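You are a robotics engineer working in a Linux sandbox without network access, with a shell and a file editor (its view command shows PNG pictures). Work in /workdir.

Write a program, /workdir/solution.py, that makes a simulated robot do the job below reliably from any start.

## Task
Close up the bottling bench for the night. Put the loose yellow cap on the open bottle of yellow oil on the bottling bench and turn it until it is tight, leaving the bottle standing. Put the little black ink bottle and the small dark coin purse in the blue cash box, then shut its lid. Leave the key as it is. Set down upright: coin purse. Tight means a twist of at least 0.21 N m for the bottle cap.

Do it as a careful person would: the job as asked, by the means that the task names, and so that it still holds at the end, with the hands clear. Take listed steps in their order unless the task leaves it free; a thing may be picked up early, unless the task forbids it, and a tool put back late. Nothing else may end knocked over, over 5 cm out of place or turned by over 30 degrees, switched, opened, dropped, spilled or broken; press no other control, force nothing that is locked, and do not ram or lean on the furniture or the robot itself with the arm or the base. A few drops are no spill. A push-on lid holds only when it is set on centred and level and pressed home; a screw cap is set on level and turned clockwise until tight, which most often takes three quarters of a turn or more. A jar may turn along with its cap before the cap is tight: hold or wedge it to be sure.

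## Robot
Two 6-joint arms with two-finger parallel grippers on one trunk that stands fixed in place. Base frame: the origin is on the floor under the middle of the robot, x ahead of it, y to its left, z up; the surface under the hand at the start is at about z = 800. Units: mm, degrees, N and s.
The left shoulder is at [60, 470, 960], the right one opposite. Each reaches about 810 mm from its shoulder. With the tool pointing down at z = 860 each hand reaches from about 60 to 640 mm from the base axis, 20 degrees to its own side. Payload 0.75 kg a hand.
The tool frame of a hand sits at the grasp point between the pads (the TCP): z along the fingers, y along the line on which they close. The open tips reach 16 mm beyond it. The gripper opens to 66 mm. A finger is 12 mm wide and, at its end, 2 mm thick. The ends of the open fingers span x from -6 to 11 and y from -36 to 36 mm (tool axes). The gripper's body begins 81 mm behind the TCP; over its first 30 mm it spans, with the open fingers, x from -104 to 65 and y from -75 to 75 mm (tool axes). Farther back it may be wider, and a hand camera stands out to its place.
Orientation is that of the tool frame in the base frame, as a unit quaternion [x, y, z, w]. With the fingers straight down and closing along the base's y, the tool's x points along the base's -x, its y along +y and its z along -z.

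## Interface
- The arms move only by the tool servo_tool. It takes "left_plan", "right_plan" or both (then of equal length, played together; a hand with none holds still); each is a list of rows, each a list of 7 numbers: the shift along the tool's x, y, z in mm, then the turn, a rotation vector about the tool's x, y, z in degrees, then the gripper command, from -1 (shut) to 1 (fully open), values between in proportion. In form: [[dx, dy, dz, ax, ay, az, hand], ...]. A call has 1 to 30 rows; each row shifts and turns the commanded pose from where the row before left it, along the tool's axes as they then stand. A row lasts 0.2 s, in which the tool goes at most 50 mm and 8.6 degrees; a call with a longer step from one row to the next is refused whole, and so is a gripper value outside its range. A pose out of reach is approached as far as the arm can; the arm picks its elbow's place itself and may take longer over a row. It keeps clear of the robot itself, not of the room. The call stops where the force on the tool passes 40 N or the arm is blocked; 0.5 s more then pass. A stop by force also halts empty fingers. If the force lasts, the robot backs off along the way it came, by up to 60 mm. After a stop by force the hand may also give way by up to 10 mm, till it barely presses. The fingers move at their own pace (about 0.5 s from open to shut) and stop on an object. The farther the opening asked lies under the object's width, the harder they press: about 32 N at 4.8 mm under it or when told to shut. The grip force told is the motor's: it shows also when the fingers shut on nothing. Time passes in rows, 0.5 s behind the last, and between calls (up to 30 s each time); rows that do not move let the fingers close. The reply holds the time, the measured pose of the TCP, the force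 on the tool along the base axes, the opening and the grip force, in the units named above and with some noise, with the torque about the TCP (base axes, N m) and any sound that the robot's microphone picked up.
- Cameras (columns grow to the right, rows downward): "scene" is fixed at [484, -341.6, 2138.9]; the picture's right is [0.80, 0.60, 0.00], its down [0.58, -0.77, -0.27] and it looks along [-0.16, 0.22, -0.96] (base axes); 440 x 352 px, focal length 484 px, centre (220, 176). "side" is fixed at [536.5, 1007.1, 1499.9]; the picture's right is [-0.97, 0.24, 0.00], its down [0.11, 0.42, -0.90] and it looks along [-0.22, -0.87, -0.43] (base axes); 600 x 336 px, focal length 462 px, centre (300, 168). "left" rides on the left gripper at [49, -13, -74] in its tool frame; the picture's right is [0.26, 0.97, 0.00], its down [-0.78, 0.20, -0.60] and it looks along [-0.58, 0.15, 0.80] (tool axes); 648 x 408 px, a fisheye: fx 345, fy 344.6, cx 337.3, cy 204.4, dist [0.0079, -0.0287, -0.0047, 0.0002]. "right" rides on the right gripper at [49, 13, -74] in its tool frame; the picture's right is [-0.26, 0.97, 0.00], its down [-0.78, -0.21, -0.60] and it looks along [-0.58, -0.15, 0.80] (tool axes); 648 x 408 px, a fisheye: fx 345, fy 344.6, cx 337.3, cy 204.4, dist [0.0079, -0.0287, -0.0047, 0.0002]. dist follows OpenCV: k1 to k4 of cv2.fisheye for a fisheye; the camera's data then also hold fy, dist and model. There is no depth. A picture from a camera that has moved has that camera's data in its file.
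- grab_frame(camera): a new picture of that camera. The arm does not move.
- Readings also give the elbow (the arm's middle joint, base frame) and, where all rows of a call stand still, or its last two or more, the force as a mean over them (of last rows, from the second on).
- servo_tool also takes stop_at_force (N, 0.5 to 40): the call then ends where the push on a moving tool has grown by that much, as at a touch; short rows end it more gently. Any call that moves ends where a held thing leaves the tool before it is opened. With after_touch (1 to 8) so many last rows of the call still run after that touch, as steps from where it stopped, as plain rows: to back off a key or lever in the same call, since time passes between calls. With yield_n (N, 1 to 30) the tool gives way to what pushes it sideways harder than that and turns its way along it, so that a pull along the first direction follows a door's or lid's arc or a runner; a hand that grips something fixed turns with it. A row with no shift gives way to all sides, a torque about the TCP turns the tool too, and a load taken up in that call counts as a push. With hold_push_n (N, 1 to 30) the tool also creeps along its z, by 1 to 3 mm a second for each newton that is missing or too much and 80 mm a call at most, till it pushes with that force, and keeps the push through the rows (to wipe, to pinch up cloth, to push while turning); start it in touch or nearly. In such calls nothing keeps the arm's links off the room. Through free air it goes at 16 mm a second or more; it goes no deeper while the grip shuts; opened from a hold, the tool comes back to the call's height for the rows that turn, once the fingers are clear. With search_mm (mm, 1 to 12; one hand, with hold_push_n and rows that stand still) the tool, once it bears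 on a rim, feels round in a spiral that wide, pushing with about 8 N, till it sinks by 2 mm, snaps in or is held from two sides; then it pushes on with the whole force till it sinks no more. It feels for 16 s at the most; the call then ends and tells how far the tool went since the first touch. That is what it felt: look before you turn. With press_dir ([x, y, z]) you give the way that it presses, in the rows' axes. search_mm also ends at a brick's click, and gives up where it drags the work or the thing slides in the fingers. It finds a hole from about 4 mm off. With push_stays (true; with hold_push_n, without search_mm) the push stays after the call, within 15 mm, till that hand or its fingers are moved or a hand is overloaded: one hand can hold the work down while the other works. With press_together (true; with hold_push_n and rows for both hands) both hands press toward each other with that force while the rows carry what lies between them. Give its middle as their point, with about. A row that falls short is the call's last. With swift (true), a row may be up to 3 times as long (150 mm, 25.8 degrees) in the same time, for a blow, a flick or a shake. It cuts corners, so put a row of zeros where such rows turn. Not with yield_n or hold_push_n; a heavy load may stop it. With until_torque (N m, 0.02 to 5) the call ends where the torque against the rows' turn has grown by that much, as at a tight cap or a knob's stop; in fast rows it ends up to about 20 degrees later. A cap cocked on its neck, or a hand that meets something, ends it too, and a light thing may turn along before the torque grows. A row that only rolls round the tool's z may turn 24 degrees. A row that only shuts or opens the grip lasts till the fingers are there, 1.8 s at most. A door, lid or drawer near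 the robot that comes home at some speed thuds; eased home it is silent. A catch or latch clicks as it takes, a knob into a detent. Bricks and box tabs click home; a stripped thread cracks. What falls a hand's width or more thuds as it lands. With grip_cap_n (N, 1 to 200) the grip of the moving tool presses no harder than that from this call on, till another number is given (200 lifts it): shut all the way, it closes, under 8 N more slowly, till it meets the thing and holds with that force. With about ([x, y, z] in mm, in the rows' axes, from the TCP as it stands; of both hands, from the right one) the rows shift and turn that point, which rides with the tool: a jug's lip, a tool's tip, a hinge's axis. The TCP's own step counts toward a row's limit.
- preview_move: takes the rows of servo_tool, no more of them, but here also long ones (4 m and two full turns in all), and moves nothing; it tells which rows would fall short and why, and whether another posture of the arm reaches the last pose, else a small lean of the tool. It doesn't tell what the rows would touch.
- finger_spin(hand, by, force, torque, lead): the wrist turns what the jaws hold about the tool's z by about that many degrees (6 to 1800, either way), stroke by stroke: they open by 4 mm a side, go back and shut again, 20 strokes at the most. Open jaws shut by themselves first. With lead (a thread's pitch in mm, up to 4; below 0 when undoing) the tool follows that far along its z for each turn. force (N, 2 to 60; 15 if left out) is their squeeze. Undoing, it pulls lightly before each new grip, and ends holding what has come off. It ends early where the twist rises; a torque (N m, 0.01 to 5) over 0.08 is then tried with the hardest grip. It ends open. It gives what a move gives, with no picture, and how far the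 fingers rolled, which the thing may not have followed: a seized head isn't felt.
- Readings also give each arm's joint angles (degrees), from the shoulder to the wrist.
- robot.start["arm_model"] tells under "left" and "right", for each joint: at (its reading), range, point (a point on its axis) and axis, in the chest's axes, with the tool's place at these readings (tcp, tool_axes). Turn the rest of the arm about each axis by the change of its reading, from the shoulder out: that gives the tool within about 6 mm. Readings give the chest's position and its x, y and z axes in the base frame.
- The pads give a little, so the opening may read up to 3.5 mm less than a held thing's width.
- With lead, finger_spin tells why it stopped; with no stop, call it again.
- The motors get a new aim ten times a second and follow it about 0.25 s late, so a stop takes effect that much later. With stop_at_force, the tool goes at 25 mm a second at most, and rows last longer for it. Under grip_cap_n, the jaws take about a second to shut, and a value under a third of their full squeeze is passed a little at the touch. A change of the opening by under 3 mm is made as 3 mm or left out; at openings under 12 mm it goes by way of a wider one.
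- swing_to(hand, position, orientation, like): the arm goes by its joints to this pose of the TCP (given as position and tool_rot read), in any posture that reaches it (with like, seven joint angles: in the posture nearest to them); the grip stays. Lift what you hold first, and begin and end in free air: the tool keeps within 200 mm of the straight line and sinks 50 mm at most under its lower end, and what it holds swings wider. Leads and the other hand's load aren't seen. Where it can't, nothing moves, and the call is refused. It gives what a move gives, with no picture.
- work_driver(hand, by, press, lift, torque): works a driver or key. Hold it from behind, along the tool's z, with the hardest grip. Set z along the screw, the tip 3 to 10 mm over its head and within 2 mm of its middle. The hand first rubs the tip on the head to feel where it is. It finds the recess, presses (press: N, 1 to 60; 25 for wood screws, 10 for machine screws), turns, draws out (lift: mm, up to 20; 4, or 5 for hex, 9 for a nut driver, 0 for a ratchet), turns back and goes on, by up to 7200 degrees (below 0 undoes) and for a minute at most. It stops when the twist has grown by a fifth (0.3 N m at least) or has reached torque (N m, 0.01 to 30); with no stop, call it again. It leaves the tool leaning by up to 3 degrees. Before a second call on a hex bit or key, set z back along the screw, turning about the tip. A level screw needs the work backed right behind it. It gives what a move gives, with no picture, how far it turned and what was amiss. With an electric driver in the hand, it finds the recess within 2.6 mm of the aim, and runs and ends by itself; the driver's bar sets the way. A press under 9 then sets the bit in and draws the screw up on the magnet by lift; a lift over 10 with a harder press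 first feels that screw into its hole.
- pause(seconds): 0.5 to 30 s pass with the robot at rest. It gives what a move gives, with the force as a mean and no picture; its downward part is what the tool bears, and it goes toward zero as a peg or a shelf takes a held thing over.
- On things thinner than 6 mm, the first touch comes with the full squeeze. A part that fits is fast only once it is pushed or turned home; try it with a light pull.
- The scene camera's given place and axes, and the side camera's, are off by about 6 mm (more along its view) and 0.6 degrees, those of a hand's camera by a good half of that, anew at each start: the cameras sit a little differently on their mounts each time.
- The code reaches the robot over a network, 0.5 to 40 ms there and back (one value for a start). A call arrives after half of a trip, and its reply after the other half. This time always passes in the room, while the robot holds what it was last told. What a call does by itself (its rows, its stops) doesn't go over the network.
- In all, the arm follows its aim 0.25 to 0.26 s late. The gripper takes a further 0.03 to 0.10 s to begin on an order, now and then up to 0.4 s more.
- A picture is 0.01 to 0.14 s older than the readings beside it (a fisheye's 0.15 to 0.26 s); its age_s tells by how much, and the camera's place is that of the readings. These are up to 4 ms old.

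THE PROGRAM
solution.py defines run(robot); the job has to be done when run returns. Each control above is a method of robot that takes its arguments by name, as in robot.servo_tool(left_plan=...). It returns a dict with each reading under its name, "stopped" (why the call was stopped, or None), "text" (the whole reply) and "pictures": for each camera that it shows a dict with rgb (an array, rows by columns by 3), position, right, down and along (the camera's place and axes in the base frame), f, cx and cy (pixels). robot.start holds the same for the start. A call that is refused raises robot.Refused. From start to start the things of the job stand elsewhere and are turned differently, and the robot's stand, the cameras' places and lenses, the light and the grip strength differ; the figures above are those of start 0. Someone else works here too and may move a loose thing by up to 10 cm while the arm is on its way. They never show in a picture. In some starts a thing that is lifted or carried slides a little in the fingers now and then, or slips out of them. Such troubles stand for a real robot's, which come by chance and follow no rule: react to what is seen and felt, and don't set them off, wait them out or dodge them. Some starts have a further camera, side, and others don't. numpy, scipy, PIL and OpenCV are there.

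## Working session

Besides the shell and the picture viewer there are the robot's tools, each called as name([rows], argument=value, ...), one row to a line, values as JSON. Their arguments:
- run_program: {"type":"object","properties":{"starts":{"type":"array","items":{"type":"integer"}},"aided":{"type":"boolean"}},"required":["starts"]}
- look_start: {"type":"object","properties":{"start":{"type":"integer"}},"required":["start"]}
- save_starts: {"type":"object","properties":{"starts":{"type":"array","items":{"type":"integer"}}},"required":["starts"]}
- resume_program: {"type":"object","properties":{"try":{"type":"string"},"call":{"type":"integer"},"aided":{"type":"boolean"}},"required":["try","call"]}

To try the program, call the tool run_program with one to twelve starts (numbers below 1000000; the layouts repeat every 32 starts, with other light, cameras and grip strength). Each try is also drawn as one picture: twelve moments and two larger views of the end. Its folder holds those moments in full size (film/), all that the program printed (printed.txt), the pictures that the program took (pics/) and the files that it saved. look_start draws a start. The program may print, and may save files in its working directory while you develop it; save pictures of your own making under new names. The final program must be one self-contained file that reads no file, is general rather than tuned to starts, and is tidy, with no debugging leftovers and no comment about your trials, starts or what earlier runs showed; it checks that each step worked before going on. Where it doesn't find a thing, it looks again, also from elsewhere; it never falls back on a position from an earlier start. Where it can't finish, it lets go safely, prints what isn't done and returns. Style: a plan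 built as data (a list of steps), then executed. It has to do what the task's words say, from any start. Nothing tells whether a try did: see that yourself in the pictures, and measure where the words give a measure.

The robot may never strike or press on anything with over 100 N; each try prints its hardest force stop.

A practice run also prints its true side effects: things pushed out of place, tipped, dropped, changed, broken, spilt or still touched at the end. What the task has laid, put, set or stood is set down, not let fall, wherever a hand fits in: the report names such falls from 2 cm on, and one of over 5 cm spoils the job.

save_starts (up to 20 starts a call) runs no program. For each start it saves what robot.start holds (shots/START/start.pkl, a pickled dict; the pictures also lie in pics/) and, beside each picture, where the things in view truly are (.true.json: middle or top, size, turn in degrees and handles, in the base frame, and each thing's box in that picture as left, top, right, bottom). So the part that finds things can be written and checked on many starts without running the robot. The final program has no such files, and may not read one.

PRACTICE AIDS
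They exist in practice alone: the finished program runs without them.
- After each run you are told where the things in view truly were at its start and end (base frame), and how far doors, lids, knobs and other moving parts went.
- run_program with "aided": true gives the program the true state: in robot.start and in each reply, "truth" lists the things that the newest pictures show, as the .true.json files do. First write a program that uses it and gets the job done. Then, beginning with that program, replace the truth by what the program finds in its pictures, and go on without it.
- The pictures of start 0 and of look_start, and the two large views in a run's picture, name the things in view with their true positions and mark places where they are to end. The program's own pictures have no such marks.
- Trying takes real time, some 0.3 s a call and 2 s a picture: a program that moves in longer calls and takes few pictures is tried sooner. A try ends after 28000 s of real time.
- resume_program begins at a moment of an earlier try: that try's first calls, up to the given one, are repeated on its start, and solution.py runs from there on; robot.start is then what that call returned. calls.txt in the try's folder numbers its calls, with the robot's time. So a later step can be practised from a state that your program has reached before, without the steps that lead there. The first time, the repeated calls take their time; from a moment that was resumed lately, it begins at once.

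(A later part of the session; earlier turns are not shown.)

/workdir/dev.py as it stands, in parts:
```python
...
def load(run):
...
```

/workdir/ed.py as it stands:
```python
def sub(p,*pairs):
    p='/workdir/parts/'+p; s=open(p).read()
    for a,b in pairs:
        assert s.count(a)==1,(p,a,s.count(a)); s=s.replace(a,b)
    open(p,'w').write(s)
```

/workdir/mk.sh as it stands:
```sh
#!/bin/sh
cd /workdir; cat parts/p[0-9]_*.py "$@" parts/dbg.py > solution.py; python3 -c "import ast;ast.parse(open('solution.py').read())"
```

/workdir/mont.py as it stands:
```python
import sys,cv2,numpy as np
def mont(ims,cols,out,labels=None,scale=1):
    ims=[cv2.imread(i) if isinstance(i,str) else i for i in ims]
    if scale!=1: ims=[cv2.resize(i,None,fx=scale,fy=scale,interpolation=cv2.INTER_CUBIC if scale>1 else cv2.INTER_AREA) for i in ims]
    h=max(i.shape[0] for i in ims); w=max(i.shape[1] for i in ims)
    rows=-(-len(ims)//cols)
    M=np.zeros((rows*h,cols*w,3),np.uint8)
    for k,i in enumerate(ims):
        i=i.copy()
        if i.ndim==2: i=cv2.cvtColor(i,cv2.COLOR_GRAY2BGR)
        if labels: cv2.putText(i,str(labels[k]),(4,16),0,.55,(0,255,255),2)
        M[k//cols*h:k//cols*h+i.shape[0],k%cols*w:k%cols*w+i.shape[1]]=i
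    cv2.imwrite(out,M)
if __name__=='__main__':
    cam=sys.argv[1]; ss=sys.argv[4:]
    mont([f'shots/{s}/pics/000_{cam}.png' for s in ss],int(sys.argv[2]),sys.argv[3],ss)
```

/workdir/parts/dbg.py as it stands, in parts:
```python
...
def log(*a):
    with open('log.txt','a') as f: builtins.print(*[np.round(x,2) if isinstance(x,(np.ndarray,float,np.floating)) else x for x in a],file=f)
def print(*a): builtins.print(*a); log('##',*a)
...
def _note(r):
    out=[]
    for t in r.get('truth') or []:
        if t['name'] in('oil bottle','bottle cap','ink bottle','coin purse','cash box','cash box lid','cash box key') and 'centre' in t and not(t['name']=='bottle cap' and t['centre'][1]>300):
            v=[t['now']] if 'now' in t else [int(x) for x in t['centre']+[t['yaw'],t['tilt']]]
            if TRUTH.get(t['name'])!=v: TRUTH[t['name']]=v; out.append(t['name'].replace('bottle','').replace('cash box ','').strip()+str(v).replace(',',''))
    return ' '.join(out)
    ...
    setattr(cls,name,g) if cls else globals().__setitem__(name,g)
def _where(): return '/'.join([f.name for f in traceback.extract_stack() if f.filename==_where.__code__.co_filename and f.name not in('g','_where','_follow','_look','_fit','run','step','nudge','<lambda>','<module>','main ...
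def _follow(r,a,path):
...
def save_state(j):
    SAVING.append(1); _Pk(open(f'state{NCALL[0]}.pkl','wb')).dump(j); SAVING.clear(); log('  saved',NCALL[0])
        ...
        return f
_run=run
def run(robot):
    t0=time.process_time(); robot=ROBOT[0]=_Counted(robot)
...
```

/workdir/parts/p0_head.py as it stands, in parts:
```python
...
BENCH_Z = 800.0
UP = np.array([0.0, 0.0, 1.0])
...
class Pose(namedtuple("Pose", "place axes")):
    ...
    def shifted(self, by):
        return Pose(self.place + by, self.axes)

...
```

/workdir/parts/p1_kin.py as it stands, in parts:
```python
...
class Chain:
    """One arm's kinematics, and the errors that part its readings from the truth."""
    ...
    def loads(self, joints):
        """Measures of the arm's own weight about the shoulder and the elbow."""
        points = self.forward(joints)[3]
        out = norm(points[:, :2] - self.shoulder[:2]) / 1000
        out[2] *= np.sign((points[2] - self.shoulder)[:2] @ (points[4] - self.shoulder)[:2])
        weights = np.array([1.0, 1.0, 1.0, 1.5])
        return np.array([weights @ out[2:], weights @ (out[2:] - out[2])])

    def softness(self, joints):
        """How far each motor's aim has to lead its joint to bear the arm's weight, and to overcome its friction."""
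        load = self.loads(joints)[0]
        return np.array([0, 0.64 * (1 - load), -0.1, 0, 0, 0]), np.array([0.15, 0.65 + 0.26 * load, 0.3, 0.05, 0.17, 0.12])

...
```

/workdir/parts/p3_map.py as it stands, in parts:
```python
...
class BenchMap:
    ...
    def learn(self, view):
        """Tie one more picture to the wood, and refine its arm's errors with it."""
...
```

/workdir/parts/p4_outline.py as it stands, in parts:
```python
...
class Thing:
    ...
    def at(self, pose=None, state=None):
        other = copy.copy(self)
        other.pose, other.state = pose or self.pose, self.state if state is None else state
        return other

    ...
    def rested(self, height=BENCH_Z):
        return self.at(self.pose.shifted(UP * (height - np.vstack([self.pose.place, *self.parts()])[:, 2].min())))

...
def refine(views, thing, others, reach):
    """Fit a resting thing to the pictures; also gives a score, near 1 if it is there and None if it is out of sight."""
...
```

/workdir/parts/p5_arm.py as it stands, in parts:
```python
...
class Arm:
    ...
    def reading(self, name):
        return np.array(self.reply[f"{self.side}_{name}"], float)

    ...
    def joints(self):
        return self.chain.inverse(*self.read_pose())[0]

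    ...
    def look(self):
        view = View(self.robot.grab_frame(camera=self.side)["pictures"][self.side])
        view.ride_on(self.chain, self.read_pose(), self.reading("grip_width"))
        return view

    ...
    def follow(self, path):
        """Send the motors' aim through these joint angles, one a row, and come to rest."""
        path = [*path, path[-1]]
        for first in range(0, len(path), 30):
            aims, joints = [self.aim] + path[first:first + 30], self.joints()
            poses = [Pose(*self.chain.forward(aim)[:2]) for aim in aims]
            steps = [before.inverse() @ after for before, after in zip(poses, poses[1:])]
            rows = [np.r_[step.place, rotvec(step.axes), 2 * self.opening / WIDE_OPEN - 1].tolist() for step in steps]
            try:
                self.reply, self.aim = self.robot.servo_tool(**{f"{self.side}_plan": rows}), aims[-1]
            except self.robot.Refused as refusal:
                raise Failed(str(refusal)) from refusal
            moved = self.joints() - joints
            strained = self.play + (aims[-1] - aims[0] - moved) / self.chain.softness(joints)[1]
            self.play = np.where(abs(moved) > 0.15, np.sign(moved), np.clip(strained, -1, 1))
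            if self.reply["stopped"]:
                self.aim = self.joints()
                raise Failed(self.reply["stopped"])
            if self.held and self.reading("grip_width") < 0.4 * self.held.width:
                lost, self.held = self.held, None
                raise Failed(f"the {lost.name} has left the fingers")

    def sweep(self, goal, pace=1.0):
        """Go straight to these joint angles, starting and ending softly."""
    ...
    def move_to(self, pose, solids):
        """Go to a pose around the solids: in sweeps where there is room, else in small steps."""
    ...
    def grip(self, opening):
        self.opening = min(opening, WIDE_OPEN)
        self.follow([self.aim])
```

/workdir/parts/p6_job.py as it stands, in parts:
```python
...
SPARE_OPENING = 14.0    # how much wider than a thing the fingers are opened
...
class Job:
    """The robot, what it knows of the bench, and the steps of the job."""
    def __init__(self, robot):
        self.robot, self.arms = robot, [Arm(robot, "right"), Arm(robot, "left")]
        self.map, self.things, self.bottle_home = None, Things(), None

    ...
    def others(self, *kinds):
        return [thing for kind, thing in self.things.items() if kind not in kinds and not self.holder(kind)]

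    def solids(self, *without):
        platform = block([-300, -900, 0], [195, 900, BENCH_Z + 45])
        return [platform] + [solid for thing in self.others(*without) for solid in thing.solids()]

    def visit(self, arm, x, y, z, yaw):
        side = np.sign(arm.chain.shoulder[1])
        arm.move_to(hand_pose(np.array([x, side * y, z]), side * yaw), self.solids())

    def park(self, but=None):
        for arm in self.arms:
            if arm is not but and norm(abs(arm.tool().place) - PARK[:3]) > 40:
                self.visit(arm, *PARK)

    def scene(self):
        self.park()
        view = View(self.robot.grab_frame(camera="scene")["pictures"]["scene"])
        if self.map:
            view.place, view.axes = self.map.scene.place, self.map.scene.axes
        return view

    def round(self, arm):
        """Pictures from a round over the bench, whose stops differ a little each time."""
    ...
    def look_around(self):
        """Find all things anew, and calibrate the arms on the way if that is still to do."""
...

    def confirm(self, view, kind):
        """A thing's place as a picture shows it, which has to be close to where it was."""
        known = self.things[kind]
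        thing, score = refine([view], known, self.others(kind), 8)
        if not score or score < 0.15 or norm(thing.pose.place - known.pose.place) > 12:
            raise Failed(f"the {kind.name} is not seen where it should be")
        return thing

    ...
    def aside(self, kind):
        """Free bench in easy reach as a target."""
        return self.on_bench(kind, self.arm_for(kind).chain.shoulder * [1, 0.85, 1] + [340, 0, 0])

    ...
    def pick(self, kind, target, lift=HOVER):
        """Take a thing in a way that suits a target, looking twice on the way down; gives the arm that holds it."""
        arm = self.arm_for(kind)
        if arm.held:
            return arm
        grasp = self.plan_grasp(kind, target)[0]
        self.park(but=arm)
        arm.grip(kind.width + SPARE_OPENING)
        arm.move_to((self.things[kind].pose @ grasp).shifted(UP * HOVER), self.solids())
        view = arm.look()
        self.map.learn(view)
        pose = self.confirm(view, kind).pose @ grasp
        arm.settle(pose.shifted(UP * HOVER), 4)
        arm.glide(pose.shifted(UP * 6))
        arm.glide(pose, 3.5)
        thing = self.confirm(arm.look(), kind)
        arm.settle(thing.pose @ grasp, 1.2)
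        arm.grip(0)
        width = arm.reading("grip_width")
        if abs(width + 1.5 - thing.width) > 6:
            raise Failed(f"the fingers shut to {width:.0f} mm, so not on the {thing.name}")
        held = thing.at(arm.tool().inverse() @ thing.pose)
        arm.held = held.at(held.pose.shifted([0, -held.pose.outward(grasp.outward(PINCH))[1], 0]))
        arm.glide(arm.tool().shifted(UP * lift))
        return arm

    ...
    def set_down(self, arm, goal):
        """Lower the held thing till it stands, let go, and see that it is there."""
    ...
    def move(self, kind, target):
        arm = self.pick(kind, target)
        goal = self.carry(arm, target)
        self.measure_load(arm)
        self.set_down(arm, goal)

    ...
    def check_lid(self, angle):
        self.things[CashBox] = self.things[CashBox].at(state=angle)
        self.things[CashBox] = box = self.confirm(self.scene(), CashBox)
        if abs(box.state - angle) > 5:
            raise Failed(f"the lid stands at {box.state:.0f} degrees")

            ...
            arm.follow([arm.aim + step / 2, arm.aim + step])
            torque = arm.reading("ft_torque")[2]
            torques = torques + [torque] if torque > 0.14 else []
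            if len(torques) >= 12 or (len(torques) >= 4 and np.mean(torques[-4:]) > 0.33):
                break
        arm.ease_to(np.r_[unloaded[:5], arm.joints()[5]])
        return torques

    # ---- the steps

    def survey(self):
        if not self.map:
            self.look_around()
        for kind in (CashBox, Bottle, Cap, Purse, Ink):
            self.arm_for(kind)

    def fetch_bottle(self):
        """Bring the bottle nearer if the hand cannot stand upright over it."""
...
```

```bash
cd /workdir; cat runs/021_start0/log.txt | sed 's/shut_lid\///; s/ Tz.* w [0-9.]*//; s/J6 [-0-9]* //' | cut -c1-160
```

```text
  opt take the lid [  1.12   0.43 -93.8   90.53  62.33  29.16  18.56] [15. 26. 63. 15. 27. 15. 28. 16. 27. 25. 30.]
161 l swing_lid/grip [383.  -40.1 910.3] lag [ -1   2 -18] F [  5 -10  -5] oil[343 -203 912 -93 0] coin purse[391 -42 836 -13 0] ink[394 66 828 12 0] lid[76.0] 
162 l move_to/sweep [ 398.5   -4.9 1084. ] lag [ -1  -4 -15] F [ 18 -32  14] 
163 l move_to/sweep [ 479.1  130.7 1067.4] lag [  4  -1 -12] F [ 29 -17  11] 
164 l glide/ease_to [ 478.5  129.9 1061.1] lag [  4   1 -13] F [ 27 -14  10] 
165 l glide/ease_to [ 477.1  125.7 1058.6] lag [ 3  2 -5] F [11 -5  3] 
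166 l glide/ease_to [ 477.5  122.1 1049.9] lag [ 2  1 -2] F [ 17 -10  10] 
167 l glide/ease_to [ 477.3  120.6 1049.5] lag [2 2 4] F [ 5 -2  6] 
168 l glide/ease_to [ 476.   117.2 1039.5] lag [1 2 7] F [-7  5 -1] 
169 l glide/ease_to [ 477.2  114.4 1020.6] lag [1 2 6] F [-10   8  -2] 
170 l glide/ease_to [ 475.1  112.6 1024.3] lag [  3   1 -14] F [ 24 -15   6] 
171 l glide/ease_to [ 475.2  109.4 1023.3] lag [ 3  2 -9] F [ 18 -10   6] 
172 l glide/ease_to [ 474.3  105.5 1020.2] lag [ 2  1 -3] F [ 17 -10   8] 
173 l swing_lid/ease_to [ 469.3  107.5 1003.6] lag [  3   1 -13] F [ 26 -15   6] 
174 l swing_lid/ease_to [ 462.4  106.2 1013.4] lag [  3   0 -12] F [ 22 -16   6] 
175 l swing_lid/ease_to [ 455.   107.6 1011.1] lag [  2   0 -11] F [ 22 -15   6] lid[75.6]
176 l swing_lid/ease_to [ 450.2  107.2 1007.7] lag [  3   0 -12] F [ 20 -15   5] lid[73.6]
177 l swing_lid/ease_to [ 442.8  107.  1006.2] lag [  1   0 -12] F [ 19 -15   6] lid[59.2]
178 l swing_lid/ease_to [ 438.1  107.5 1004.6] lag [  1   0 -11] F [ 18 -15   5] lid[57.5]
179 l swing_lid/ease_to [ 431.6  107.2 1000.3] lag [  1  -1 -11] F [ 18 -15   4] lid[54.8]
180 l swing_lid/ease_to [427.2 108.  998.6] lag [  1  -1 -10] F [ 16 -16   4] lid[53.0]
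181 l swing_lid/ease_to [421.  108.5 994.8] lag [  1   0 -10] F [ 16 -14   2] lid[50.4]
182 l swing_lid/ease_to [415.7 108.2 991.5] lag [  0   0 -10] F [ 15 -16   3] lid[48.2]
183 l swing_lid/ease_to [410.6 108.6 987.8] lag [  0   0 -10] F [ 15 -15   2] lid[45.8]
184 l swing_lid/ease_to [405.9 108.4 984.7] lag [ 1 -1 -9] F [ 14 -16   2] lid[43.8]
185 l swing_lid/ease_to [399.7 108.8 978.9] lag [  0  -1 -10] F [ 12 -15   1] lid[40.8]
186 l swing_lid/ease_to [396.5 109.1 976. ] lag [  0  -1 -10] F [ 13 -16   1] lid[39.1]
187 l swing_lid/ease_to [391.3 109.4 971.7] lag [  0  -1 -10] F [ 12 -15   0] lid[36.7]
188 l swing_lid/ease_to [387.  109.2 967.1] lag [  0  -1 -10] F [ 12 -16   0] lid[34.3]
189 l swing_lid/ease_to [382.1 110.  962.8] lag [-1 -1 -9] F [ 12 -17  -1] lid[31.9]
190 l swing_lid/ease_to [379.1 109.8 958.8] lag [-1 -1 -7] F [  9 -13  -2] lid[30.0] cash box[411 20 829 -90 0]
191 l swing_lid/ease_to [375.4 110.8 955.6] lag [ 0 -1 -1] F [  6 -10   2] lid[28.2]
192 l swing_lid/ease_to [371.7 110.2 952.8] lag [ 0 -1 10] F [ 1 -2  5] lid[26.4]
193 l swing_lid/ease_to [367.2 110.7 942.7] lag [-1 -2 10] F [ 0 -4  6] lid[22.7]
194 l swing_lid/ease_to [365.  111.3 935.7] lag [-1 -2  8] F [-1 -4  5] coin purse[392 -42 836 -13 0] ink[395 66 828 12 0] lid[20.0]
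195 l swing_lid/ease_to [362.4 111.6 931.5] lag [ 0 -2  8] F [ 2 -2  4] lid[18.0]
196 l swing_lid/ease_to [359.5 111.9 925.6] lag [ 0 -2  8] F [ 3 -3  4] lid[15.7]
197 l swing_lid/ease_to [357.6 112.2 920.7] lag [ 1 -2  8] F [ 2 -3  4] lid[13.7]
198 l swing_lid/ease_to [354.5 113.  914.1] lag [ 1 -2  8] F [ 1 -2  4] lid[11.0]
199 l swing_lid/ease_to [351.9 113.4 908.9] lag [ 0 -1  8] F [ 1 -3  4] lid[8.8]
200 l swing_lid/ease_to [350.2 112.8 902.2] lag [ 0 -2  7] F [ 0 -2  4] lid[6.3]
201 l glide/ease_to [350.1 112.6 900.1] lag [ 0 -2  7] F [ 0 -3  4] lid[5.5]
202 l glide/ease_to [349.6 112.8 897.9] lag [-1 -2  8] F [-1 -4  4] lid[4.8]
203 l glide/ease_to [347.9 113.  896.7] lag [ 1 -2  6] F [ 3 -4  2] lid[4.1]
204 l glide/ease_to [343.8 113.2 896. ] lag [ 0 -1  2] F [ 3 -4 -1] lid[3.1]
205 l glide/ease_to [340.8 114.4 893.9] lag [ 0  1 -4] F [  4 -12  -6] lid[1.9]
206 l glide/ease_to [338.2 114.5 894.2] lag [ 0  3 -9] F [  5 -11 -10] lid[1.4]
207 l glide/ease_to [334.4 112.5 898.2] lag [ 0  2 -9] F [ 3 -7 -9] lid[-0.0] heard: thud
208 l glide/ease_to [333.9 111.4 899.7] lag [ 2  0 -6] F [  6 -16  -7] 
209 l glide/ease_to [329.2 112.8 898.5] lag [ 2  0 -5] F [  6 -15  -8] 
210 l glide/ease_to [326.8 113.4 898.7] lag [ 2  1 -4] F [ 5 -8 -6] 
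211 l glide/ease_to [322.6 112.1 897.8] lag [ 2  0 -3] F [  5 -11  -6] 
212 l glide/ease_to [319.7 113.9 895. ] lag [ 1 -1 -5] F [  6 -14  -8] 
213 l glide/ease_to [318.  114.  895.6] lag [ 2  0 -6] F [  6 -15  -7] 
214 l glide/ease_to [314.5 113.  898.8] lag [ 1  0 -4] F [  5 -14  -8] 
215 l glide/ease_to [314.2 114.3 903.2] lag [ 1  2 -7] F [ 4 -9 -9] 
216 l glide/ease_to [313.8 116.  909.5] lag [ 0  5 -9] F [  0   3 -11] 
217 l glide/ease_to [314.3 112.8 918.3] lag [ 0  5 -9] F [  2   3 -10] 
218 l glide/ease_to [314.1 112.8 924.8] lag [ 0  4 -9] F [  1   2 -11] 
219 l glide/ease_to [314.5 113.3 930.7] lag [ 0  4 -9] F [  1   2 -11] 
220 l glide/ease_to [314.4 113.2 936.9] lag [  0   4 -10] F [  1   2 -11] 
221 l glide/ease_to [314.1 112.2 944.5] lag [-1  3 -9] F [  1   2 -10] 
222 l move_to/sweep [ 249.8  504.3 1160.1] lag [ 2  4 -3] F [ 2  0 -9] cap[370 -300 807 -90 0]
  fit 0 confirm/refine cash box [406.9  22.9 800. ] d [-3.6  1.8  0. ] yaw -91 tilt 0.0 state -3.8 sup 1.0
  refine cash box [406.93  22.91 800.  ] -3.85 0.77
cpu 25.75
```

```bash
cd /workdir; cat > t17.py <<'E'
from dev import *
D=pickle.load(open(f'runs/{sys.argv[1]}/data.pkl','rb')); L=D['joints']; a,b=int(sys.argv[2]),int(sys.argv[3])
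for i in range(a,b):
    l,p=L[i],L[i-1]; c=Chain(pickle.load(open('shots/0/start.pkl','rb')),l[0])
    print(i,l[1][-16:],'J',np.round(l[3][1:3]),'dA',(l[2]-p[2])[[1,2,4]],'dJ',(l[3]-p[3])[[1,2,4]],'lag',(l[2]-l[3])[[1,2,4]],'load %.2f'%c.loads(l[3])[0])
E
python3 t17.py 021_start0 2 18;  python3 t17.py 021_start0 27 36
```

```text
2 move_to/sweep J [31. 47.] dA [-8.57 18.65 -0.9 ] dJ [-8.   17.52 -0.32] lag [-2.33  1.69 -1.22] load 1.88
3 glide/ease_to J [31. 49.] dA [-0.11  1.31 -1.24] dJ [-0.46  2.02 -1.53] lag [-1.98  0.98 -0.93] load 1.88
4 glide/ease_to J [31. 49.] dA [ 0.83  0.47 -0.9 ] dJ [ 0.02  0.5  -0.79] lag [-1.17  0.95 -1.05] load 1.88
5 glide/ease_to J [31. 51.] dA [ 0.61  1.09 -1.27] dJ [ 0.09  1.41 -1.72] lag [-0.66  0.63 -0.6 ] load 1.89
6 glide/ease_to J [31. 51.] dA [ 0.4   0.72 -0.68] dJ [ 0.02  0.12 -0.3 ] lag [-0.28  1.24 -0.99] load 1.89
7 glide/ease_to J [31. 53.] dA [ 0.43  1.59 -1.5 ] dJ [-0.19  2.25 -2.08] lag [ 0.35  0.57 -0.4 ] load 1.89
8 glide/ease_to J [33. 53.] dA [ 1.78  0.26 -0.5 ] dJ [ 2.02  0.01 -0.1 ] lag [ 0.11  0.83 -0.8 ] load 1.93
9 glide/ease_to J [31. 55.] dA [-3.1   1.13 -1.46] dJ [-1.32  1.67 -1.69] lag [-1.67  0.28 -0.57] load 1.91
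10 glide/ease_to J [31. 55.] dA [ 0.5   0.28 -0.82] dJ [ 0.16 -0.04 -0.54] lag [-1.33  0.6  -0.85] load 1.91
11 glide/ease_to J [31. 56.] dA [ 0.25  1.09 -1.31] dJ [-0.18  0.89 -1.42] lag [-0.9   0.8  -0.75] load 1.91
12 wing_lid/ease_to J [30. 60.] dA [-1.88  4.04 -2.77] dJ [-0.78  3.98 -2.5 ] lag [-2.    0.86 -1.01] load 1.90
13 wing_lid/ease_to J [27. 63.] dA [-3.24  3.65 -3.08] dJ [-3.27  3.45 -3.12] lag [-1.97  1.07 -0.97] load 1.84
14 wing_lid/ease_to J [25. 67.] dA [-1.97  3.6  -2.71] dJ [-2.39  4.2  -3.08] lag [-1.55  0.46 -0.6 ] load 1.80
15 wing_lid/ease_to J [23. 70.] dA [-1.43  2.61 -2.31] dJ [-1.4   2.66 -2.44] lag [-1.58  0.42 -0.47] load 1.78
16 wing_lid/ease_to J [22. 73.] dA [-1.74  3.01 -2.5 ] dJ [-1.74  2.91 -2.21] lag [-1.58  0.52 -0.76] load 1.74
17 wing_lid/ease_to J [20. 75.] dA [-1.6   3.03 -2.84] dJ [-1.5   2.66 -2.38] lag [-1.68  0.89 -1.22] load 1.71
27 wing_lid/ease_to J [11. 99.] dA [-0.17  1.73 -0.84] dJ [-0.17  1.72 -0.97] lag [-1.38  0.48 -0.44] load 1.49
28 wing_lid/ease_to J [ 11. 101.] dA [-0.1   1.74 -0.65] dJ [-0.21  1.84 -0.56] lag [-1.27  0.38 -0.52] load 1.47
29 wing_lid/ease_to J [ 11. 102.] dA [ 0.26  1.51 -0.6 ] dJ [ 0.01  1.49 -0.81] lag [-1.01  0.4  -0.31] load 1.46
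30 wing_lid/ease_to J [ 11. 104.] dA [ 0.77  1.52 -0.02] dJ [-0.08  1.59 -0.15] lag [-0.16  0.33 -0.18] load 1.45
31 wing_lid/ease_to J [ 11. 105.] dA [1.39 1.32 0.17] dJ [0.23 1.21 0.28] lag [ 1.    0.44 -0.29] load 1.44
32 wing_lid/ease_to J [ 12. 106.] dA [1.02 1.39 0.18] dJ [0.86 1.37 0.02] lag [ 1.17  0.46 -0.14] load 1.44
33 wing_lid/ease_to J [ 13. 107.] dA [0.8  1.18 0.71] dJ [1.   1.14 0.79] lag [ 0.97  0.5  -0.22] load 1.45
34 wing_lid/ease_to J [ 14. 109.] dA [0.58 1.08 0.7 ] dJ [0.45 1.33 0.19] lag [1.1  0.25 0.28] load 1.44
35 wing_lid/ease_to J [ 15. 109.] dA [1.05 0.67 1.5 ] dJ [1.17 0.67 1.64] lag [0.98 0.26 0.15] load 1.45
```

```bash
cd /workdir; python3 - <<'E'
from ed import sub
sub('p5_arm.py',('''            strained = self.play + (aims[-1] - aims[0] - moved) / self.chain.softness(joints)[1]
            self.play = np.where(abs(moved) > 0.15, np.sign(moved), np.clip(strained, -1, 1))
''','''            strain = (aims[-1] - aims[0] - moved) / self.chain.softness(joints)[1]
            self.play = np.clip(self.play + strain + 2 * (moved - np.clip(moved, -0.25, 0.25)), -1, 1)
'''))
sub('p6_job.py',('''    def confirm(self, view, kind):
        """A thing's place as a picture shows it,''','''    def confirm(self, kind, *views):
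        """A thing's place as pictures show it,'''),("refine([view], known, self.others(kind), 8)","refine(views, known, self.others(kind), 8)"),
("self.confirm(view, kind)","self.confirm(kind, view)"),("thing = self.confirm(arm.look(), kind)","thing = self.confirm(kind, arm.look())"),
("= self.confirm(arm.look(), kind)","= self.confirm(kind, arm.look())"),
('''        self.things[CashBox] = self.things[CashBox].at(state=angle)
        self.things[CashBox] = box = self.confirm(self.scene(), CashBox)
''','''        """Look at the lid from both sides and from above."""
        self.things[CashBox], views = self.things[CashBox].at(state=angle), []
        for arm in self.arms:
            self.park(but=arm)
            self.visit(arm, 400, 330, 1100, -90)
            views.append(arm.look())
            self.map.learn(views[-1])
        self.things[CashBox] = box = self.confirm(CashBox, self.scene(), *views)
'''),
('''    # ---- the steps
''','''    def recover(self):
        """After a mishap: free the hands, raise them and see how things stand."""
        for arm in self.arms:
            with contextlib.suppress(Failed):
                arm.sweep(arm.joints())
                if type(arm.held) is Bottle:
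                    self.set_down(arm, arm.load().rested().pose)
            with contextlib.suppress(Failed):
                tool = arm.tool()
                if tool.place[2] < BENCH_Z + 270:
                    arm.grip(0 if arm.held else max(arm.opening, arm.reading("grip_width") + SPARE_OPENING * (arm.opening == 0)))
                    arm.move_to(tool.shifted(0.1 * (arm.chain.shoulder - tool.place) + UP * 0.9 * (BENCH_Z + 300 - tool.place[2])),
                                self.solids())
        self.look_around()

    def empty_hands(self):
        for arm in self.arms:
            if arm.held:
                self.move(type(arm.held), self.aside(type(arm.held)))
        self.park()

    # ---- the steps
'''))
sub('dbg.py',("'step','nudge',","'step','nudge','ease_to',"),
("_run=run\n","""def _stepped(name):
    f=getattr(Job,name)
    def g(j,*a):
        if j.map: save_state(j)
        log('STEP',name,*[x.name for x in a],_note(j.robot.start) if not TRUTH else ''); return f(j,*a)
    return g
PLAN=[s._replace(action=_stepped(s.action.__name__)) for s in PLAN]
_run=run
"""))
E
cat > parts/p7_plan.py <<'E'


# ---------------------------------------------------------------- the plan

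Step = namedtuple("Step", "name action arguments needs", defaults=((), ()))
ATTEMPTS = 4
PLAN = [
    Step("find the things", Job.survey),
    Step("bring the bottle in reach", Job.fetch_bottle, needs=["find the things"]),
    Step("set the cap on", Job.seat_cap, needs=["bring the bottle in reach"]),
    Step("tighten the cap", Job.tighten_cap, needs=["set the cap on"]),
    Step("put the bottle back", Job.return_bottle),
    Step("clear the way into the box", Job.open_lid, needs=["find the things"]),
    Step("stow the ink", Job.stow, (Ink, Purse), ["find the things"]),
    Step("stow the purse", Job.stow, (Purse,), ["find the things"]),
    Step("shut the lid", Job.shut_lid, needs=["stow the ink", "stow the purse"]),
    Step("draw the hands back", Job.empty_hands),
]


def carry_out(job, step):
    """Try a step, and after each mishap look around and try again; tells whether it worked."""
    for _ in range(ATTEMPTS):
        try:
            if job.in_doubt:
                job.recover()
            job.in_doubt = False
            step.action(job, *step.arguments)
            return True
        except Failed as mishap:
            job.in_doubt = True
            print(f"Trying to {step.name}: {mishap}.")
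    return False


def run(robot):
    job, undone = Job(robot), []
    for step in PLAN:
        if set(step.needs) & set(undone) or not carry_out(job, step):
            undone.append(step.name)
    print("Not done: " + "; ".join(undone) + "." if undone else "The bench is closed up.")
E
sed -i 's/self.map, self.things, self.bottle_home = None, Things(), None/self.map, self.things, self.bottle_home, self.in_doubt = None, Things(), None, False/' parts/p6_job.py
./mk.sh
cat > sl.sh <<'E'
#!/bin/sh
# short log
for d in /workdir/runs/$1*; do echo "== $(basename $d)"; grep -E "${2:-^##|heard|Error|stopped|cal False}" $d/log.txt | cut -c1-${3:-170}; done
E
chmod +x sl.sh
```

```text
(no output)
```

run_program(starts=[5,30,6,7], aided=true)

```text
start 5: the program ran to its end; ended at 704 s after 428 calls; force stops 0; side effects: none; picture: runs/022_start5/film.png
truly, at the start (base frame, mm): oil bottle middle [577.0, -212.0, 912.0], turned 162.0 degrees; coin purse middle [477.0, 212.0, 832.0], turned -178.0 degrees; cash box top [433.0, 24.0, 804.0], turned -113.0 degrees; ink bottle middle [550.0, 280.0, 824.0], turned -90.0 degrees; cash box lid middle [513.0, -9.0, 945.0], turned to 76.0 degrees (shut 0.0, open 105.0); cash box key middle [350.0, 54.0, 830.0], turned to 90.0 degrees (shut 0.0, open 90.0); cash box middle [433.0, 24.0, 829.0], turned -113.0 degrees; lid middle [550.0, 280.0, 845.0], turned -90.0 degrees
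truly, at the end (base frame, mm): oil bottle middle [577.0, -212.0, 912.0], turned 162.0 degrees; coin purse middle [391.0, -13.0, 836.0], turned -29.0 degrees; cash box top [434.0, 23.0, 804.0], turned -112.0 degrees; ink bottle middle [432.0, 76.0, 828.0], turned -162.0 degrees; cash box lid middle [432.0, 24.0, 877.0], turned to -0.0 degrees (shut 0.0, open 105.0)
truly, parts that move: cash box lid turns from 0 (shut) to 105 (open) degrees: 76 at the start, -0 to 76 on the way, -0 at the end; cash box key turns from 0 (shut) to 90 (open) degrees: 90 at the start, 90 to 90 on the way, 90 at the end; kitchen scale tare button slides from 0 (shut) to 2 (open) mm: -0 at the start, -0 to -0 on the way, -0 at the end; clear key slides from 0 (shut) to 2 (open) mm: -0 at the start, -0 to -0 on the way, -0 at the end; 1 key slides from 0 (shut) to 2 (open) mm: -0 at the start, -0 to -0 on the way, -0 at the end; 0 key slides from 0 (shut) to 2 (open) mm: -0 at the start, -0 to -0 on the way, -0 at the end; 4 key slides from 0 (shut) to 2 (open) mm: -0 at the start, -0 to -0 on the way, -0 at the end; 2 key slides from 0 (shut) to 2 (open) mm: -0 at the start, -0 to -0 on the way, -0 at the end
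Trying to bring the bottle in reach: the oil bottle is not seen where it should be.
Trying to bring the bottle in reach: the oil bottle is not seen where it should be.
Trying to bring the bottle in reach: the oil bottle is not seen where it should be.
Trying to bring the bottle in reach: the oil bottle is not seen where it should be.
Not done: bring the bottle in reach; set the cap on; tighten the cap.

start 30: the program ran to its end; ended at 905 s after 551 calls; force stops 1, the hardest at 40 N; side effects: none; picture: runs/022_start30/film.png
truly, at the start (base frame, mm): oil bottle middle [411.0, -251.0, 912.0], turned 9.0 degrees; coin purse middle [299.0, 93.0, 832.0], turned 175.0 degrees; cash box top [369.0, -91.0, 804.0], turned -12.0 degrees; ink bottle middle [450.0, 180.0, 824.0], turned -90.0 degrees; cash box lid middle [386.0, -6.0, 945.0], turned to 76.0 degrees (shut 0.0, open 105.0); bottle cap middle [590.0, 370.0, 1020.0], turned 30.0 degrees; cash box key middle [355.0, -179.0, 830.0], turned to 90.0 degrees (shut 0.0, open 90.0); bottle cap middle [370.0, -350.0, 807.0], turned -90.0 degrees; cash box middle [369.0, -91.0, 829.0], turned -12.0 degrees; empty bottle middle [590.0, 370.0, 912.0], turned 30.0 degrees; measuring jug middle [600.0, 580.0, 872.0], turned -70.0 degrees
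truly, at the end (base frame, mm): oil bottle middle [404.0, -254.0, 912.0], turned -13.0 degrees; coin purse middle [315.0, -71.0, 836.0], turned -30.0 degrees; cash box top [369.0, -91.0, 804.0], turned -12.0 degrees; ink bottle middle [368.0, -91.0, 828.0], turned 51.0 degrees; cash box lid middle [369.0, -92.0, 877.0], turned to -0.0 degrees (shut 0.0, open 105.0); bottle cap middle [404.0, -254.0, 1020.0], turned 130.0 degrees; bottle cap middle [590.0, 370.0, 1020.0], turned 30.0 degrees; empty bottle middle [590.0, 370.0, 912.0], turned 30.0 degrees
truly, parts that move: cash box lid turns from 0 (shut) to 105 (open) degrees: 76 at the start, -0 to 105 on the way, -0 at the end; cash box key turns from 0 (shut) to 90 (open) degrees: 90 at the start, 90 to 90 on the way, 90 at the end; plus key slides from 0 (shut) to 2 (open) mm: -0 at the start, -0 to -0 on the way, -0 at the end; minus key slides from 0 (shut) to 2 (open) mm: -0 at the start, -0 to -0 on the way, -0 at the end; ink pad lid turns from 0 (shut) to 150 (open) degrees: -0 at the start, -0 to -0 on the way, -0 at the end; times key slides from 0 (shut) to 2 (open) mm: -0 at the start, -0 to -0 on the way, -0 at the end; equals key slides from 0 (shut) to 2 (open) mm: -0 at the start, -0 to -0 on the way, -0 at the end; 0 key slides from 0 (shut) to 2 (open) mm: -0 at the start, -0 to -0 on the way, -0 at the end
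Trying to stow the purse: stopped in row 3 (left hand): the force on the tool passed its limit at 40 N (the readings are from after the stop); the commanded pose is now the measured one.
The bench is closed up.

start 6: the program ran to its end; ended at 1093 s after 624 calls; force stops 0; side effects: none; picture: runs/022_start6/film.png
truly, at the start (base frame, mm): oil bottle middle [389.0, -364.0, 912.0], turned 81.0 degrees; coin purse middle [373.0, 120.0, 832.0], turned 7.0 degrees; cash box top [444.0, -43.0, 804.0], turned -91.0 degrees; ink bottle middle [550.0, 180.0, 824.0], turned -90.0 degrees; cash box lid middle [531.0, -44.0, 945.0], turned to 76.0 degrees (shut 0.0, open 105.0); cash box key middle [355.0, -46.0, 830.0], turned to 90.0 degrees (shut 0.0, open 90.0); cash box middle [445.0, -43.0, 829.0], turned -91.0 degrees; bottle cap middle [470.0, -350.0, 807.0], turned -90.0 degrees; bottle cap middle [690.0, 370.0, 1020.0], turned 30.0 degrees
truly, at the end (base frame, mm): oil bottle middle [387.0, -362.0, 912.0], turned 74.0 degrees; coin purse middle [434.0, -9.0, 836.0], turned 179.0 degrees; cash box top [449.0, -48.0, 804.0], turned -87.0 degrees; ink bottle middle [494.0, -10.0, 828.0], turned -13.0 degrees; cash box lid middle [447.0, -49.0, 877.0], turned to -0.0 degrees (shut 0.0, open 105.0); bottle cap middle [387.0, -362.0, 1020.0], turned 159.0 degrees
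truly, parts that move: cash box lid turns from 0 (shut) to 105 (open) degrees: 76 at the start, -0 to 76 on the way, -0 at the end; cash box key turns from 0 (shut) to 90 (open) degrees: 90 at the start, 90 to 90 on the way, 90 at the end; plus key slides from 0 (shut) to 2 (open) mm: -0 at the start, -0 to -0 on the way, -0 at the end; minus key slides from 0 (shut) to 2 (open) mm: -0 at the start, -0 to -0 on the way, -0 at the end; ink pad lid turns from 0 (shut) to 150 (open) degrees: -0 at the start, -0 to -0 on the way, -0 at the end; equals key slides from 0 (shut) to 2 (open) mm: -0 at the start, -0 to -0 on the way, -0 at the end; kitchen scale tare button slides from 0 (shut) to 2 (open) mm: -0 at the start, -0 to -0 on the way, -0 at the end; times key slides from 0 (shut) to 2 (open) mm: -0 at the start, -0 to -0 on the way, -0 at the end
Trying to stow the purse: no room to take the coin purse.
Trying to stow the purse: something holds the left hand back.
Trying to shut the lid: stopped in row 5 (right hand): the arm was blocked (hand on something outside); the commanded pose is now the measured one.
Trying to shut the lid: the cash box is not to be seen.
Trying to shut the lid: the cash box is not to be seen.
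Trying to shut the lid: the cash box is not to be seen.
Not done: shut the lid.

start 7: the program ran to its end; ended at 959 s after 596 calls; force stops 3, the hardest at 44 N; side effects: none; picture: runs/022_start7/film.png
truly, at the start (base frame, mm): oil bottle middle [499.0, -218.0, 912.0], turned 98.0 degrees; coin purse middle [367.0, 262.0, 832.0], turned -45.0 degrees; cash box top [412.0, -23.0, 804.0], turned 78.0 degrees; ink bottle middle [500.0, 230.0, 824.0], turned -90.0 degrees; cash box lid middle [327.0, -5.0, 945.0], turned to 76.0 degrees (shut 0.0, open 105.0); cash box middle [412.0, -23.0, 829.0], turned 78.0 degrees; cash box key middle [500.0, -37.0, 830.0], turned to 90.0 degrees (shut 0.0, open 90.0); lid middle [500.0, 230.0, 845.0], turned -90.0 degrees; bottle cap middle [420.0, -300.0, 807.0], turned -90.0 degrees; clear key middle [592.0, 66.0, 817.0], slid to -0.0 (shut 0.0, open 2.0); 0 key middle [592.0, 42.0, 817.0], slid to -0.0 (shut 0.0, open 2.0); equals key middle [592.0, 18.0, 817.0], slid to -0.0 (shut 0.0, open 2.0)
truly, at the end (base frame, mm): oil bottle middle [493.0, -227.0, 912.0], turned 85.0 degrees; coin purse middle [413.0, 28.0, 836.0], turned 58.0 degrees; cash box top [412.0, -23.0, 804.0], turned 78.0 degrees; ink bottle middle [411.0, -42.0, 828.0], turned 77.0 degrees; cash box lid middle [413.0, -23.0, 877.0], turned to -0.0 degrees (shut 0.0, open 105.0); bottle cap middle [640.0, 420.0, 1020.0], turned 30.0 degrees
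truly, parts that move: cash box lid turns from 0 (shut) to 105 (open) degrees: 76 at the start, -0 to 105 on the way, -0 at the end; cash box key turns from 0 (shut) to 90 (open) degrees: 90 at the start, 90 to 90 on the way, 90 at the end; clear key slides from 0 (shut) to 2 (open) mm: -0 at the start, -0 to -0 on the way, -0 at the end; 0 key slides from 0 (shut) to 2 (open) mm: -0 at the start, -0 to -0 on the way, -0 at the end; equals key slides from 0 (shut) to 2 (open) mm: -0 at the start, -0 to -0 on the way, -0 at the end; ink pad lid turns from 0 (shut) to 150 (open) degrees: -0 at the start, -0 to -0 on the way, -0 at the end; kitchen scale tare button slides from 0 (shut) to 2 (open) mm: -0 at the start, -0 to -0 on the way, -0 at the end; 1 key slides from 0 (shut) to 2 (open) mm: -0 at the start, -0 to -0 on the way, -0 at the end
Trying to tighten the cap: the cap is not seen where it was set.
Trying to tighten the cap: stopped in row 24 (right hand): the force on the tool passed its limit at 41 N (the readings are from after the stop); the commanded pose is now the measured one.
Trying to tighten the cap: stopped in row 24 (right hand): the force on the tool passed its limit at 44 N (the readings are from after the stop); the commanded pose is now the measured one.
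Trying to tighten the cap: stopped in row 24 (right hand): the force on the tool passed its limit at 42 N (the readings are from after the stop); the commanded pose is now the measured one.
Not done: tighten the cap.
```

```bash
cd /workdir; ./sl.sh 022 '^##|heard|Error|stopped|cal False|neck [0-9]|refine [a-z ]* \[[^d]*$|cpu'
```

```text
== 022_start30
  refine bottle cap [ 373.84 -347.07  800.  ] 0.0 0.82
  refine bottle cap [ 373.76 -347.7   800.  ] 0.0 0.81
  neck 19 [ 414.05 -248.84 1020.  ] d [-0.4  1.9  0. ] 7.46 cam [ -1.05  -2.34 145.37]
  refine coin purse [300.44  95.67 800.  ] 0.0 0.48
  refine coin purse [296.86  95.72 800.  ] 0.0 0.47
  refine coin purse [402.63 401.04 800.  ] 0.0 0.55
  refine cash box [371.92 -87.83 800.  ] 104.19 0.75
  refine ink bottle [451.35 184.2  800.  ] 0.0 0.47
  refine ink bottle [450.34 183.39 800.  ] 0.0 0.31
  refine ink bottle [371.45 -88.16 804.  ] 0.0 0.53
367 l pick/move_to [370.2 -86.8 877.5] lag [0 0 0] J6 61 F [-4  9 -2] Tz -0.07 w 40.9  stopped in row 3 (left hand): the force on the tool passed its limit at 40 N (the r
## Trying to stow the purse: stopped in row 3 (left hand): the force on the tool passed its limit at 40 N (the readings are from after the stop); the commanded pose is no
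  refine cash box [371.6  -88.08 800.  ] 104.42 0.65
  refine oil bottle [ 406.03 -253.08  800.  ] 149.61 0.66
  refine bottle cap [ 405.66 -251.21 1014.43] 0.0 0.84
  refine capped bottle [590.71 375.66 800.  ] 0.0 0.8
  refine coin purse [403.56 402.76 800.  ] 0.0 0.79
  refine ink bottle [370.37 -87.57 804.  ] 0.0 0.26
  refine coin purse [403.29 402.09 800.  ] 0.0 0.41
  refine coin purse [402.55 401.41 800.  ] 0.0 0.6
  refine coin purse [317.36 -68.77 804.  ] 0.0 0.65
529 l shut_lid/glide [ 236.5 -125.   899.2] lag [  1   4 -20] J6 -161 F [ 1  4 -8] Tz -0.32 w 65.5 lid[-0.0] heard: thud
  refine cash box [370.96 -88.   800.  ] -0.28 0.67
## The bench is closed up.
cpu 198.83
== 022_start5
  refine oil bottle [ 569.88 -211.4   800.  ] 166.86 0.14
## Trying to bring the bottle in reach: the oil bottle is not seen where it should be.
  refine cash box [433.21  26.86 800.  ] 76.11 0.74
  refine oil bottle [ 579.71 -209.1   800.  ] 148.74 0.61
  refine bottle cap [ 472.22 -247.18  800.  ] 0.0 0.79
  refine capped bottle [689.07 475.84 800.  ] 0.0 0.81
  refine coin purse [476.5  216.16 800.  ] 0.0 0.82
  refine ink bottle [549.49 284.83 800.  ] 0.0 0.69
  refine oil bottle [ 571.93 -209.47  800.  ] 162.69 0.14
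## Trying to bring the bottle in reach: the oil bottle is not seen where it should be.
  refine cash box [433.27  27.65 800.  ] 76.08 0.7
  refine oil bottle [ 580.38 -208.85  800.  ] 147.03 0.61
  refine bottle cap [ 472.39 -247.04  800.  ] 0.0 0.75
  refine capped bottle [689.01 475.81 800.  ] 0.0 0.73
  refine coin purse [476.48 216.41 800.  ] 0.0 0.81
  refine ink bottle [549.38 284.98 800.  ] 0.0 0.68
  refine oil bottle [ 570.5  -212.69  800.  ] 166.59 0.14
## Trying to bring the bottle in reach: the oil bottle is not seen where it should be.
  refine cash box [433.71  27.41 800.  ] 75.93 0.71
  refine oil bottle [ 580.2  -209.27  800.  ] 147.21 0.66
  refine bottle cap [ 472.36 -247.21  800.  ] 0.0 0.79
  refine capped bottle [690.03 476.74 800.  ] 0.0 0.79
  refine coin purse [476.72 216.61 800.  ] 0.0 0.82
  refine ink bottle [549.76 285.18 800.  ] 0.0 0.68
  refine oil bottle [ 569.91 -212.3   800.  ] 167.92 0.14
## Trying to bring the bottle in reach: the oil bottle is not seen where it should be.
  refine cash box [433.58  27.73 800.  ] 75.97 0.69
  refine oil bottle [ 580.99 -209.05  800.  ] 147.05 0.64
  refine bottle cap [ 472.51 -247.35  800.  ] 0.0 0.79
  refine capped bottle [689.87 476.39 800.  ] 0.0 0.73
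  refine coin purse [476.8  216.55 800.  ] 0.0 0.82
  refine ink bottle [549.77 285.12 800.  ] 0.0 0.7
  refine ink bottle [549.83 284.55 800.  ] 0.0 0.48
  refine ink bottle [549.24 283.57 800.  ] 0.0 0.32
  refine ink bottle [430.62  80.15 804.  ] 0.0 0.41
  refine coin purse [476.81 216.65 800.  ] 0.0 0.31
  refine coin purse [475.42 215.85 800.  ] 0.0 0.35
  refine coin purse [391.16  -8.84 804.  ] 0.0 0.63
407 r shut_lid/glide [322.5 -43.  899.6] lag [  2  -5 -10] J6 31 F [ -4 -19   1] Tz 0.27 w 66.0 lid[-0.0] heard: thud
  refine cash box [434.23  26.59 800.  ] -0.27 0.86
## Not done: bring the bottle in reach; set the cap on; tighten the cap.
cpu 146.4
== 022_start6
  refine bottle cap [ 468.11 -351.88  800.  ] 0.0 0.84
  refine bottle cap [ 468.15 -351.86  800.  ] 0.0 0.85
  neck 19 [ 387.49 -365.92 1020.  ] d [-0.8  1.8  0. ] 12.81 cam [  1.99  -3.2  144.89]
  refine ink bottle [549.09 178.16 800.  ] 0.0 0.49
  refine ink bottle [549.28 178.66 800.  ] 0.0 0.45
  refine ink bottle [427.92   8.04 804.  ] 0.0 0.16
## Trying to stow the purse: no room to take the coin purse.
  refine cash box [442.41 -44.44 800.  ] 75.59 0.79
  refine oil bottle [ 385.09 -362.64  800.  ] 150.27 0.56
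  refine bottle cap [ 384.94 -363.01 1012.81] 0.0 0.82
  refine capped bottle [689.53 368.01 800.  ] 0.0 0.73
  refine coin purse [371.32 118.92 800.  ] 0.0 0.56
  refine ink bottle [433.46   7.92 804.  ] 0.0 0.26
  refine coin purse [372.11 118.73 800.  ] 0.0 0.2
  refine coin purse [372.13 119.41 800.  ] 0.0 0.23
## Trying to stow the purse: something holds the left hand back.
  refine cash box [443.08 -44.15 800.  ] 75.71 0.75
  refine oil bottle [ 386.1  -363.08  800.  ] 149.01 0.6
  refine bottle cap [ 385.19 -363.11 1012.81] 0.0 0.82
  refine capped bottle [690.05 368.2  800.  ] 0.0 0.81
  refine coin purse [430.89  -4.07 804.  ] 0.0 0.78
465 r shut_lid/swing_lid [ 392.3 -141.1  926.2] lag [0 0 0] J6 149 F [0 0 0] Tz -0.19 w 66.1 coin purse[434 -9 836 179 0] ink[494 -10 828 -13 0] lid[19.6] cash box[449 -4
## Trying to shut the lid: stopped in row 5 (right hand): the arm was blocked (hand on something outside); the commanded pose is now the measured one.
468 r move_to/sweep [ 357.9 -173.  1085.1] lag [  1   2 -10] J6 123 F [  1  -1 -10] Tz 0.31 w 66.1 lid[-0.0] heard: thud
  refine cash box [446.58 -50.14 800.  ] 74.23 0.2
  refine oil bottle [ 386.67 -364.85  800.  ] 146.82 0.53
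  refine bottle cap [ 385.27 -363.25 1012.81] 0.0 0.74
  refine capped bottle [689.28 368.33 800.  ] 0.0 0.76
  refine coin purse [439.64  -9.57 804.  ] 0.0 -0.0
## Trying to shut the lid: the cash box is not to be seen.
  refine oil bottle [ 385.61 -362.85  800.  ] 150.14 0.55
  refine bottle cap [ 385.17 -363.33 1012.81] 0.0 0.79
  refine capped bottle [689.81 368.22 800.  ] 0.0 0.75
## Trying to shut the lid: the cash box is not to be seen.
  refine oil bottle [ 386.13 -363.12  800.  ] 148.65 0.57
  refine bottle cap [ 385.22 -363.07 1012.81] 0.0 0.74
  refine capped bottle [690.08 367.85 800.  ] 0.0 0.73
## Trying to shut the lid: the cash box is not to be seen.
  refine oil bottle [ 385.89 -363.04  800.  ] 149.37 0.61
  refine bottle cap [ 385.21 -363.15 1012.81] 0.0 0.86
  refine capped bottle [689.88 367.96 800.  ] 0.0 0.76
## Not done: shut the lid.
cpu 324.58
== 022_start7
  refine oil bottle [ 496.39 -216.66  800.  ] 146.56 0.53
  refine oil bottle [ 496.53 -217.    800.  ] 147.35 0.52
  refine oil bottle [ 492.88 -229.95  800.  ] 159.45 0.43
  refine bottle cap [ 421.6  -299.05  800.  ] 0.0 0.81
  refine bottle cap [ 421.84 -300.51  800.  ] 0.0 0.78
  neck 22 [ 493.38 -226.35 1020.  ] d [0.5 3.6 0. ] 6.1 cam [  0.66  -3.75 144.85]
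145 r let_go/grip [ 494.2 -221.9 1038.8] lag [0 1 2] J6 118 F [-24 -14 -11] Tz -0.03 w 44.4 oil[492 -228 912 83 0] cap[550 -221 820 127 125] heard: thud
## Trying to tighten the cap: the cap is not seen where it was set.
  refine cash box [413.   -21.42 800.  ] 76.37 0.68
  refine oil bottle [ 493.62 -228.27  800.  ] 149.24 0.62
  refine bottle cap [ 495.73 -224.81 1019.78] 0.0 0.0
  refine capped bottle [639.9  425.39 800.  ] 0.0 0.76
  refine coin purse [364.67 265.15 800.  ] 0.0 0.7
  refine ink bottle [498.5 233.9 800. ] 0.0 0.69
201 r move_to/sweep [ 565.5 -227.5  929.6] lag [0 0 0] J6 -136 F [19  9  6] Tz 0.06 w 44.4  stopped in row 24 (right hand): the force on the tool passed its limit at 41 N
## Trying to tighten the cap: stopped in row 24 (right hand): the force on the tool passed its limit at 41 N (the readings are from after the stop); the commanded pose is
  refine cash box [412.22 -21.38 800.  ] 75.86 0.76
  refine oil bottle [ 494.57 -227.71  800.  ] 148.41 0.68
  refine bottle cap [ 559.41 -217.39  800.  ] 0.0 0.7
  refine capped bottle [640.03 426.3  800.  ] 0.0 0.7
  refine coin purse [364.52 265.18 800.  ] 0.0 0.64
  refine ink bottle [498.57 233.9  800.  ] 0.0 0.72
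253 r move_to/sweep [ 563.3 -228.8  929.8] lag [0 0 0] J6 -137 F [18  7  8] Tz 0.09 w 44.4  stopped in row 24 (right hand): the force on the tool passed its limit at 44 N
## Trying to tighten the cap: stopped in row 24 (right hand): the force on the tool passed its limit at 44 N (the readings are from after the stop); the commanded pose is
  refine cash box [412.26 -21.27 800.  ] 75.96 0.77
  refine oil bottle [ 494.15 -227.94  800.  ] 150.11 0.69
  refine bottle cap [ 559.91 -217.83  800.  ] 0.0 0.51
  refine capped bottle [639.71 425.4  800.  ] 0.0 0.78
  refine coin purse [364.53 264.88 800.  ] 0.0 0.76
  refine ink bottle [498.3  233.62 800.  ] 0.0 0.68
304 r move_to/sweep [ 563.6 -229.5  929.5] lag [0 0 0] J6 -137 F [19 10  7] Tz 0.1 w 44.4  stopped in row 24 (right hand): the force on the tool passed its limit at 42 N 
## Trying to tighten the cap: stopped in row 24 (right hand): the force on the tool passed its limit at 42 N (the readings are from after the stop); the commanded pose is
  refine cash box [412.41 -20.62 800.  ] 76.01 0.76
  refine oil bottle [ 494.15 -227.94  800.  ] 150.25 0.64
  refine bottle cap [ 559.66 -218.18  800.  ] 0.0 0.6
  refine capped bottle [639.25 426.44 800.  ] 0.0 0.61
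  refine coin purse [364.28 264.97 800.  ] 0.0 0.71
  refine ink bottle [498.36 233.52 800.  ] 0.0 0.69
  refine cash box [411.69 -20.85 800.  ] 104.89 0.76
  refine ink bottle [498.55 234.12 800.  ] 0.0 0.62
  refine ink bottle [499.27 235.71 800.  ] 0.0 0.58
  refine ink bottle [411.95 -37.15 804.  ] 0.0 0.35
  refine coin purse [364.59 263.94 800.  ] 0.0 0.38
  refine coin purse [366.7  264.94 800.  ] 0.0 0.28
  refine coin purse [412.43  30.73 804.  ] 0.0 0.76
575 l shut_lid/glide [500.3  91.4 906.5] lag [  8   1 -24] J6 152 F [20 -8 -7] Tz -0.13 w 66.0 lid[-0.0] heard: thud
  refine cash box [411.71 -21.   800.  ] -0.34 0.81
## Not done: tighten the cap.
cpu 172.37
```

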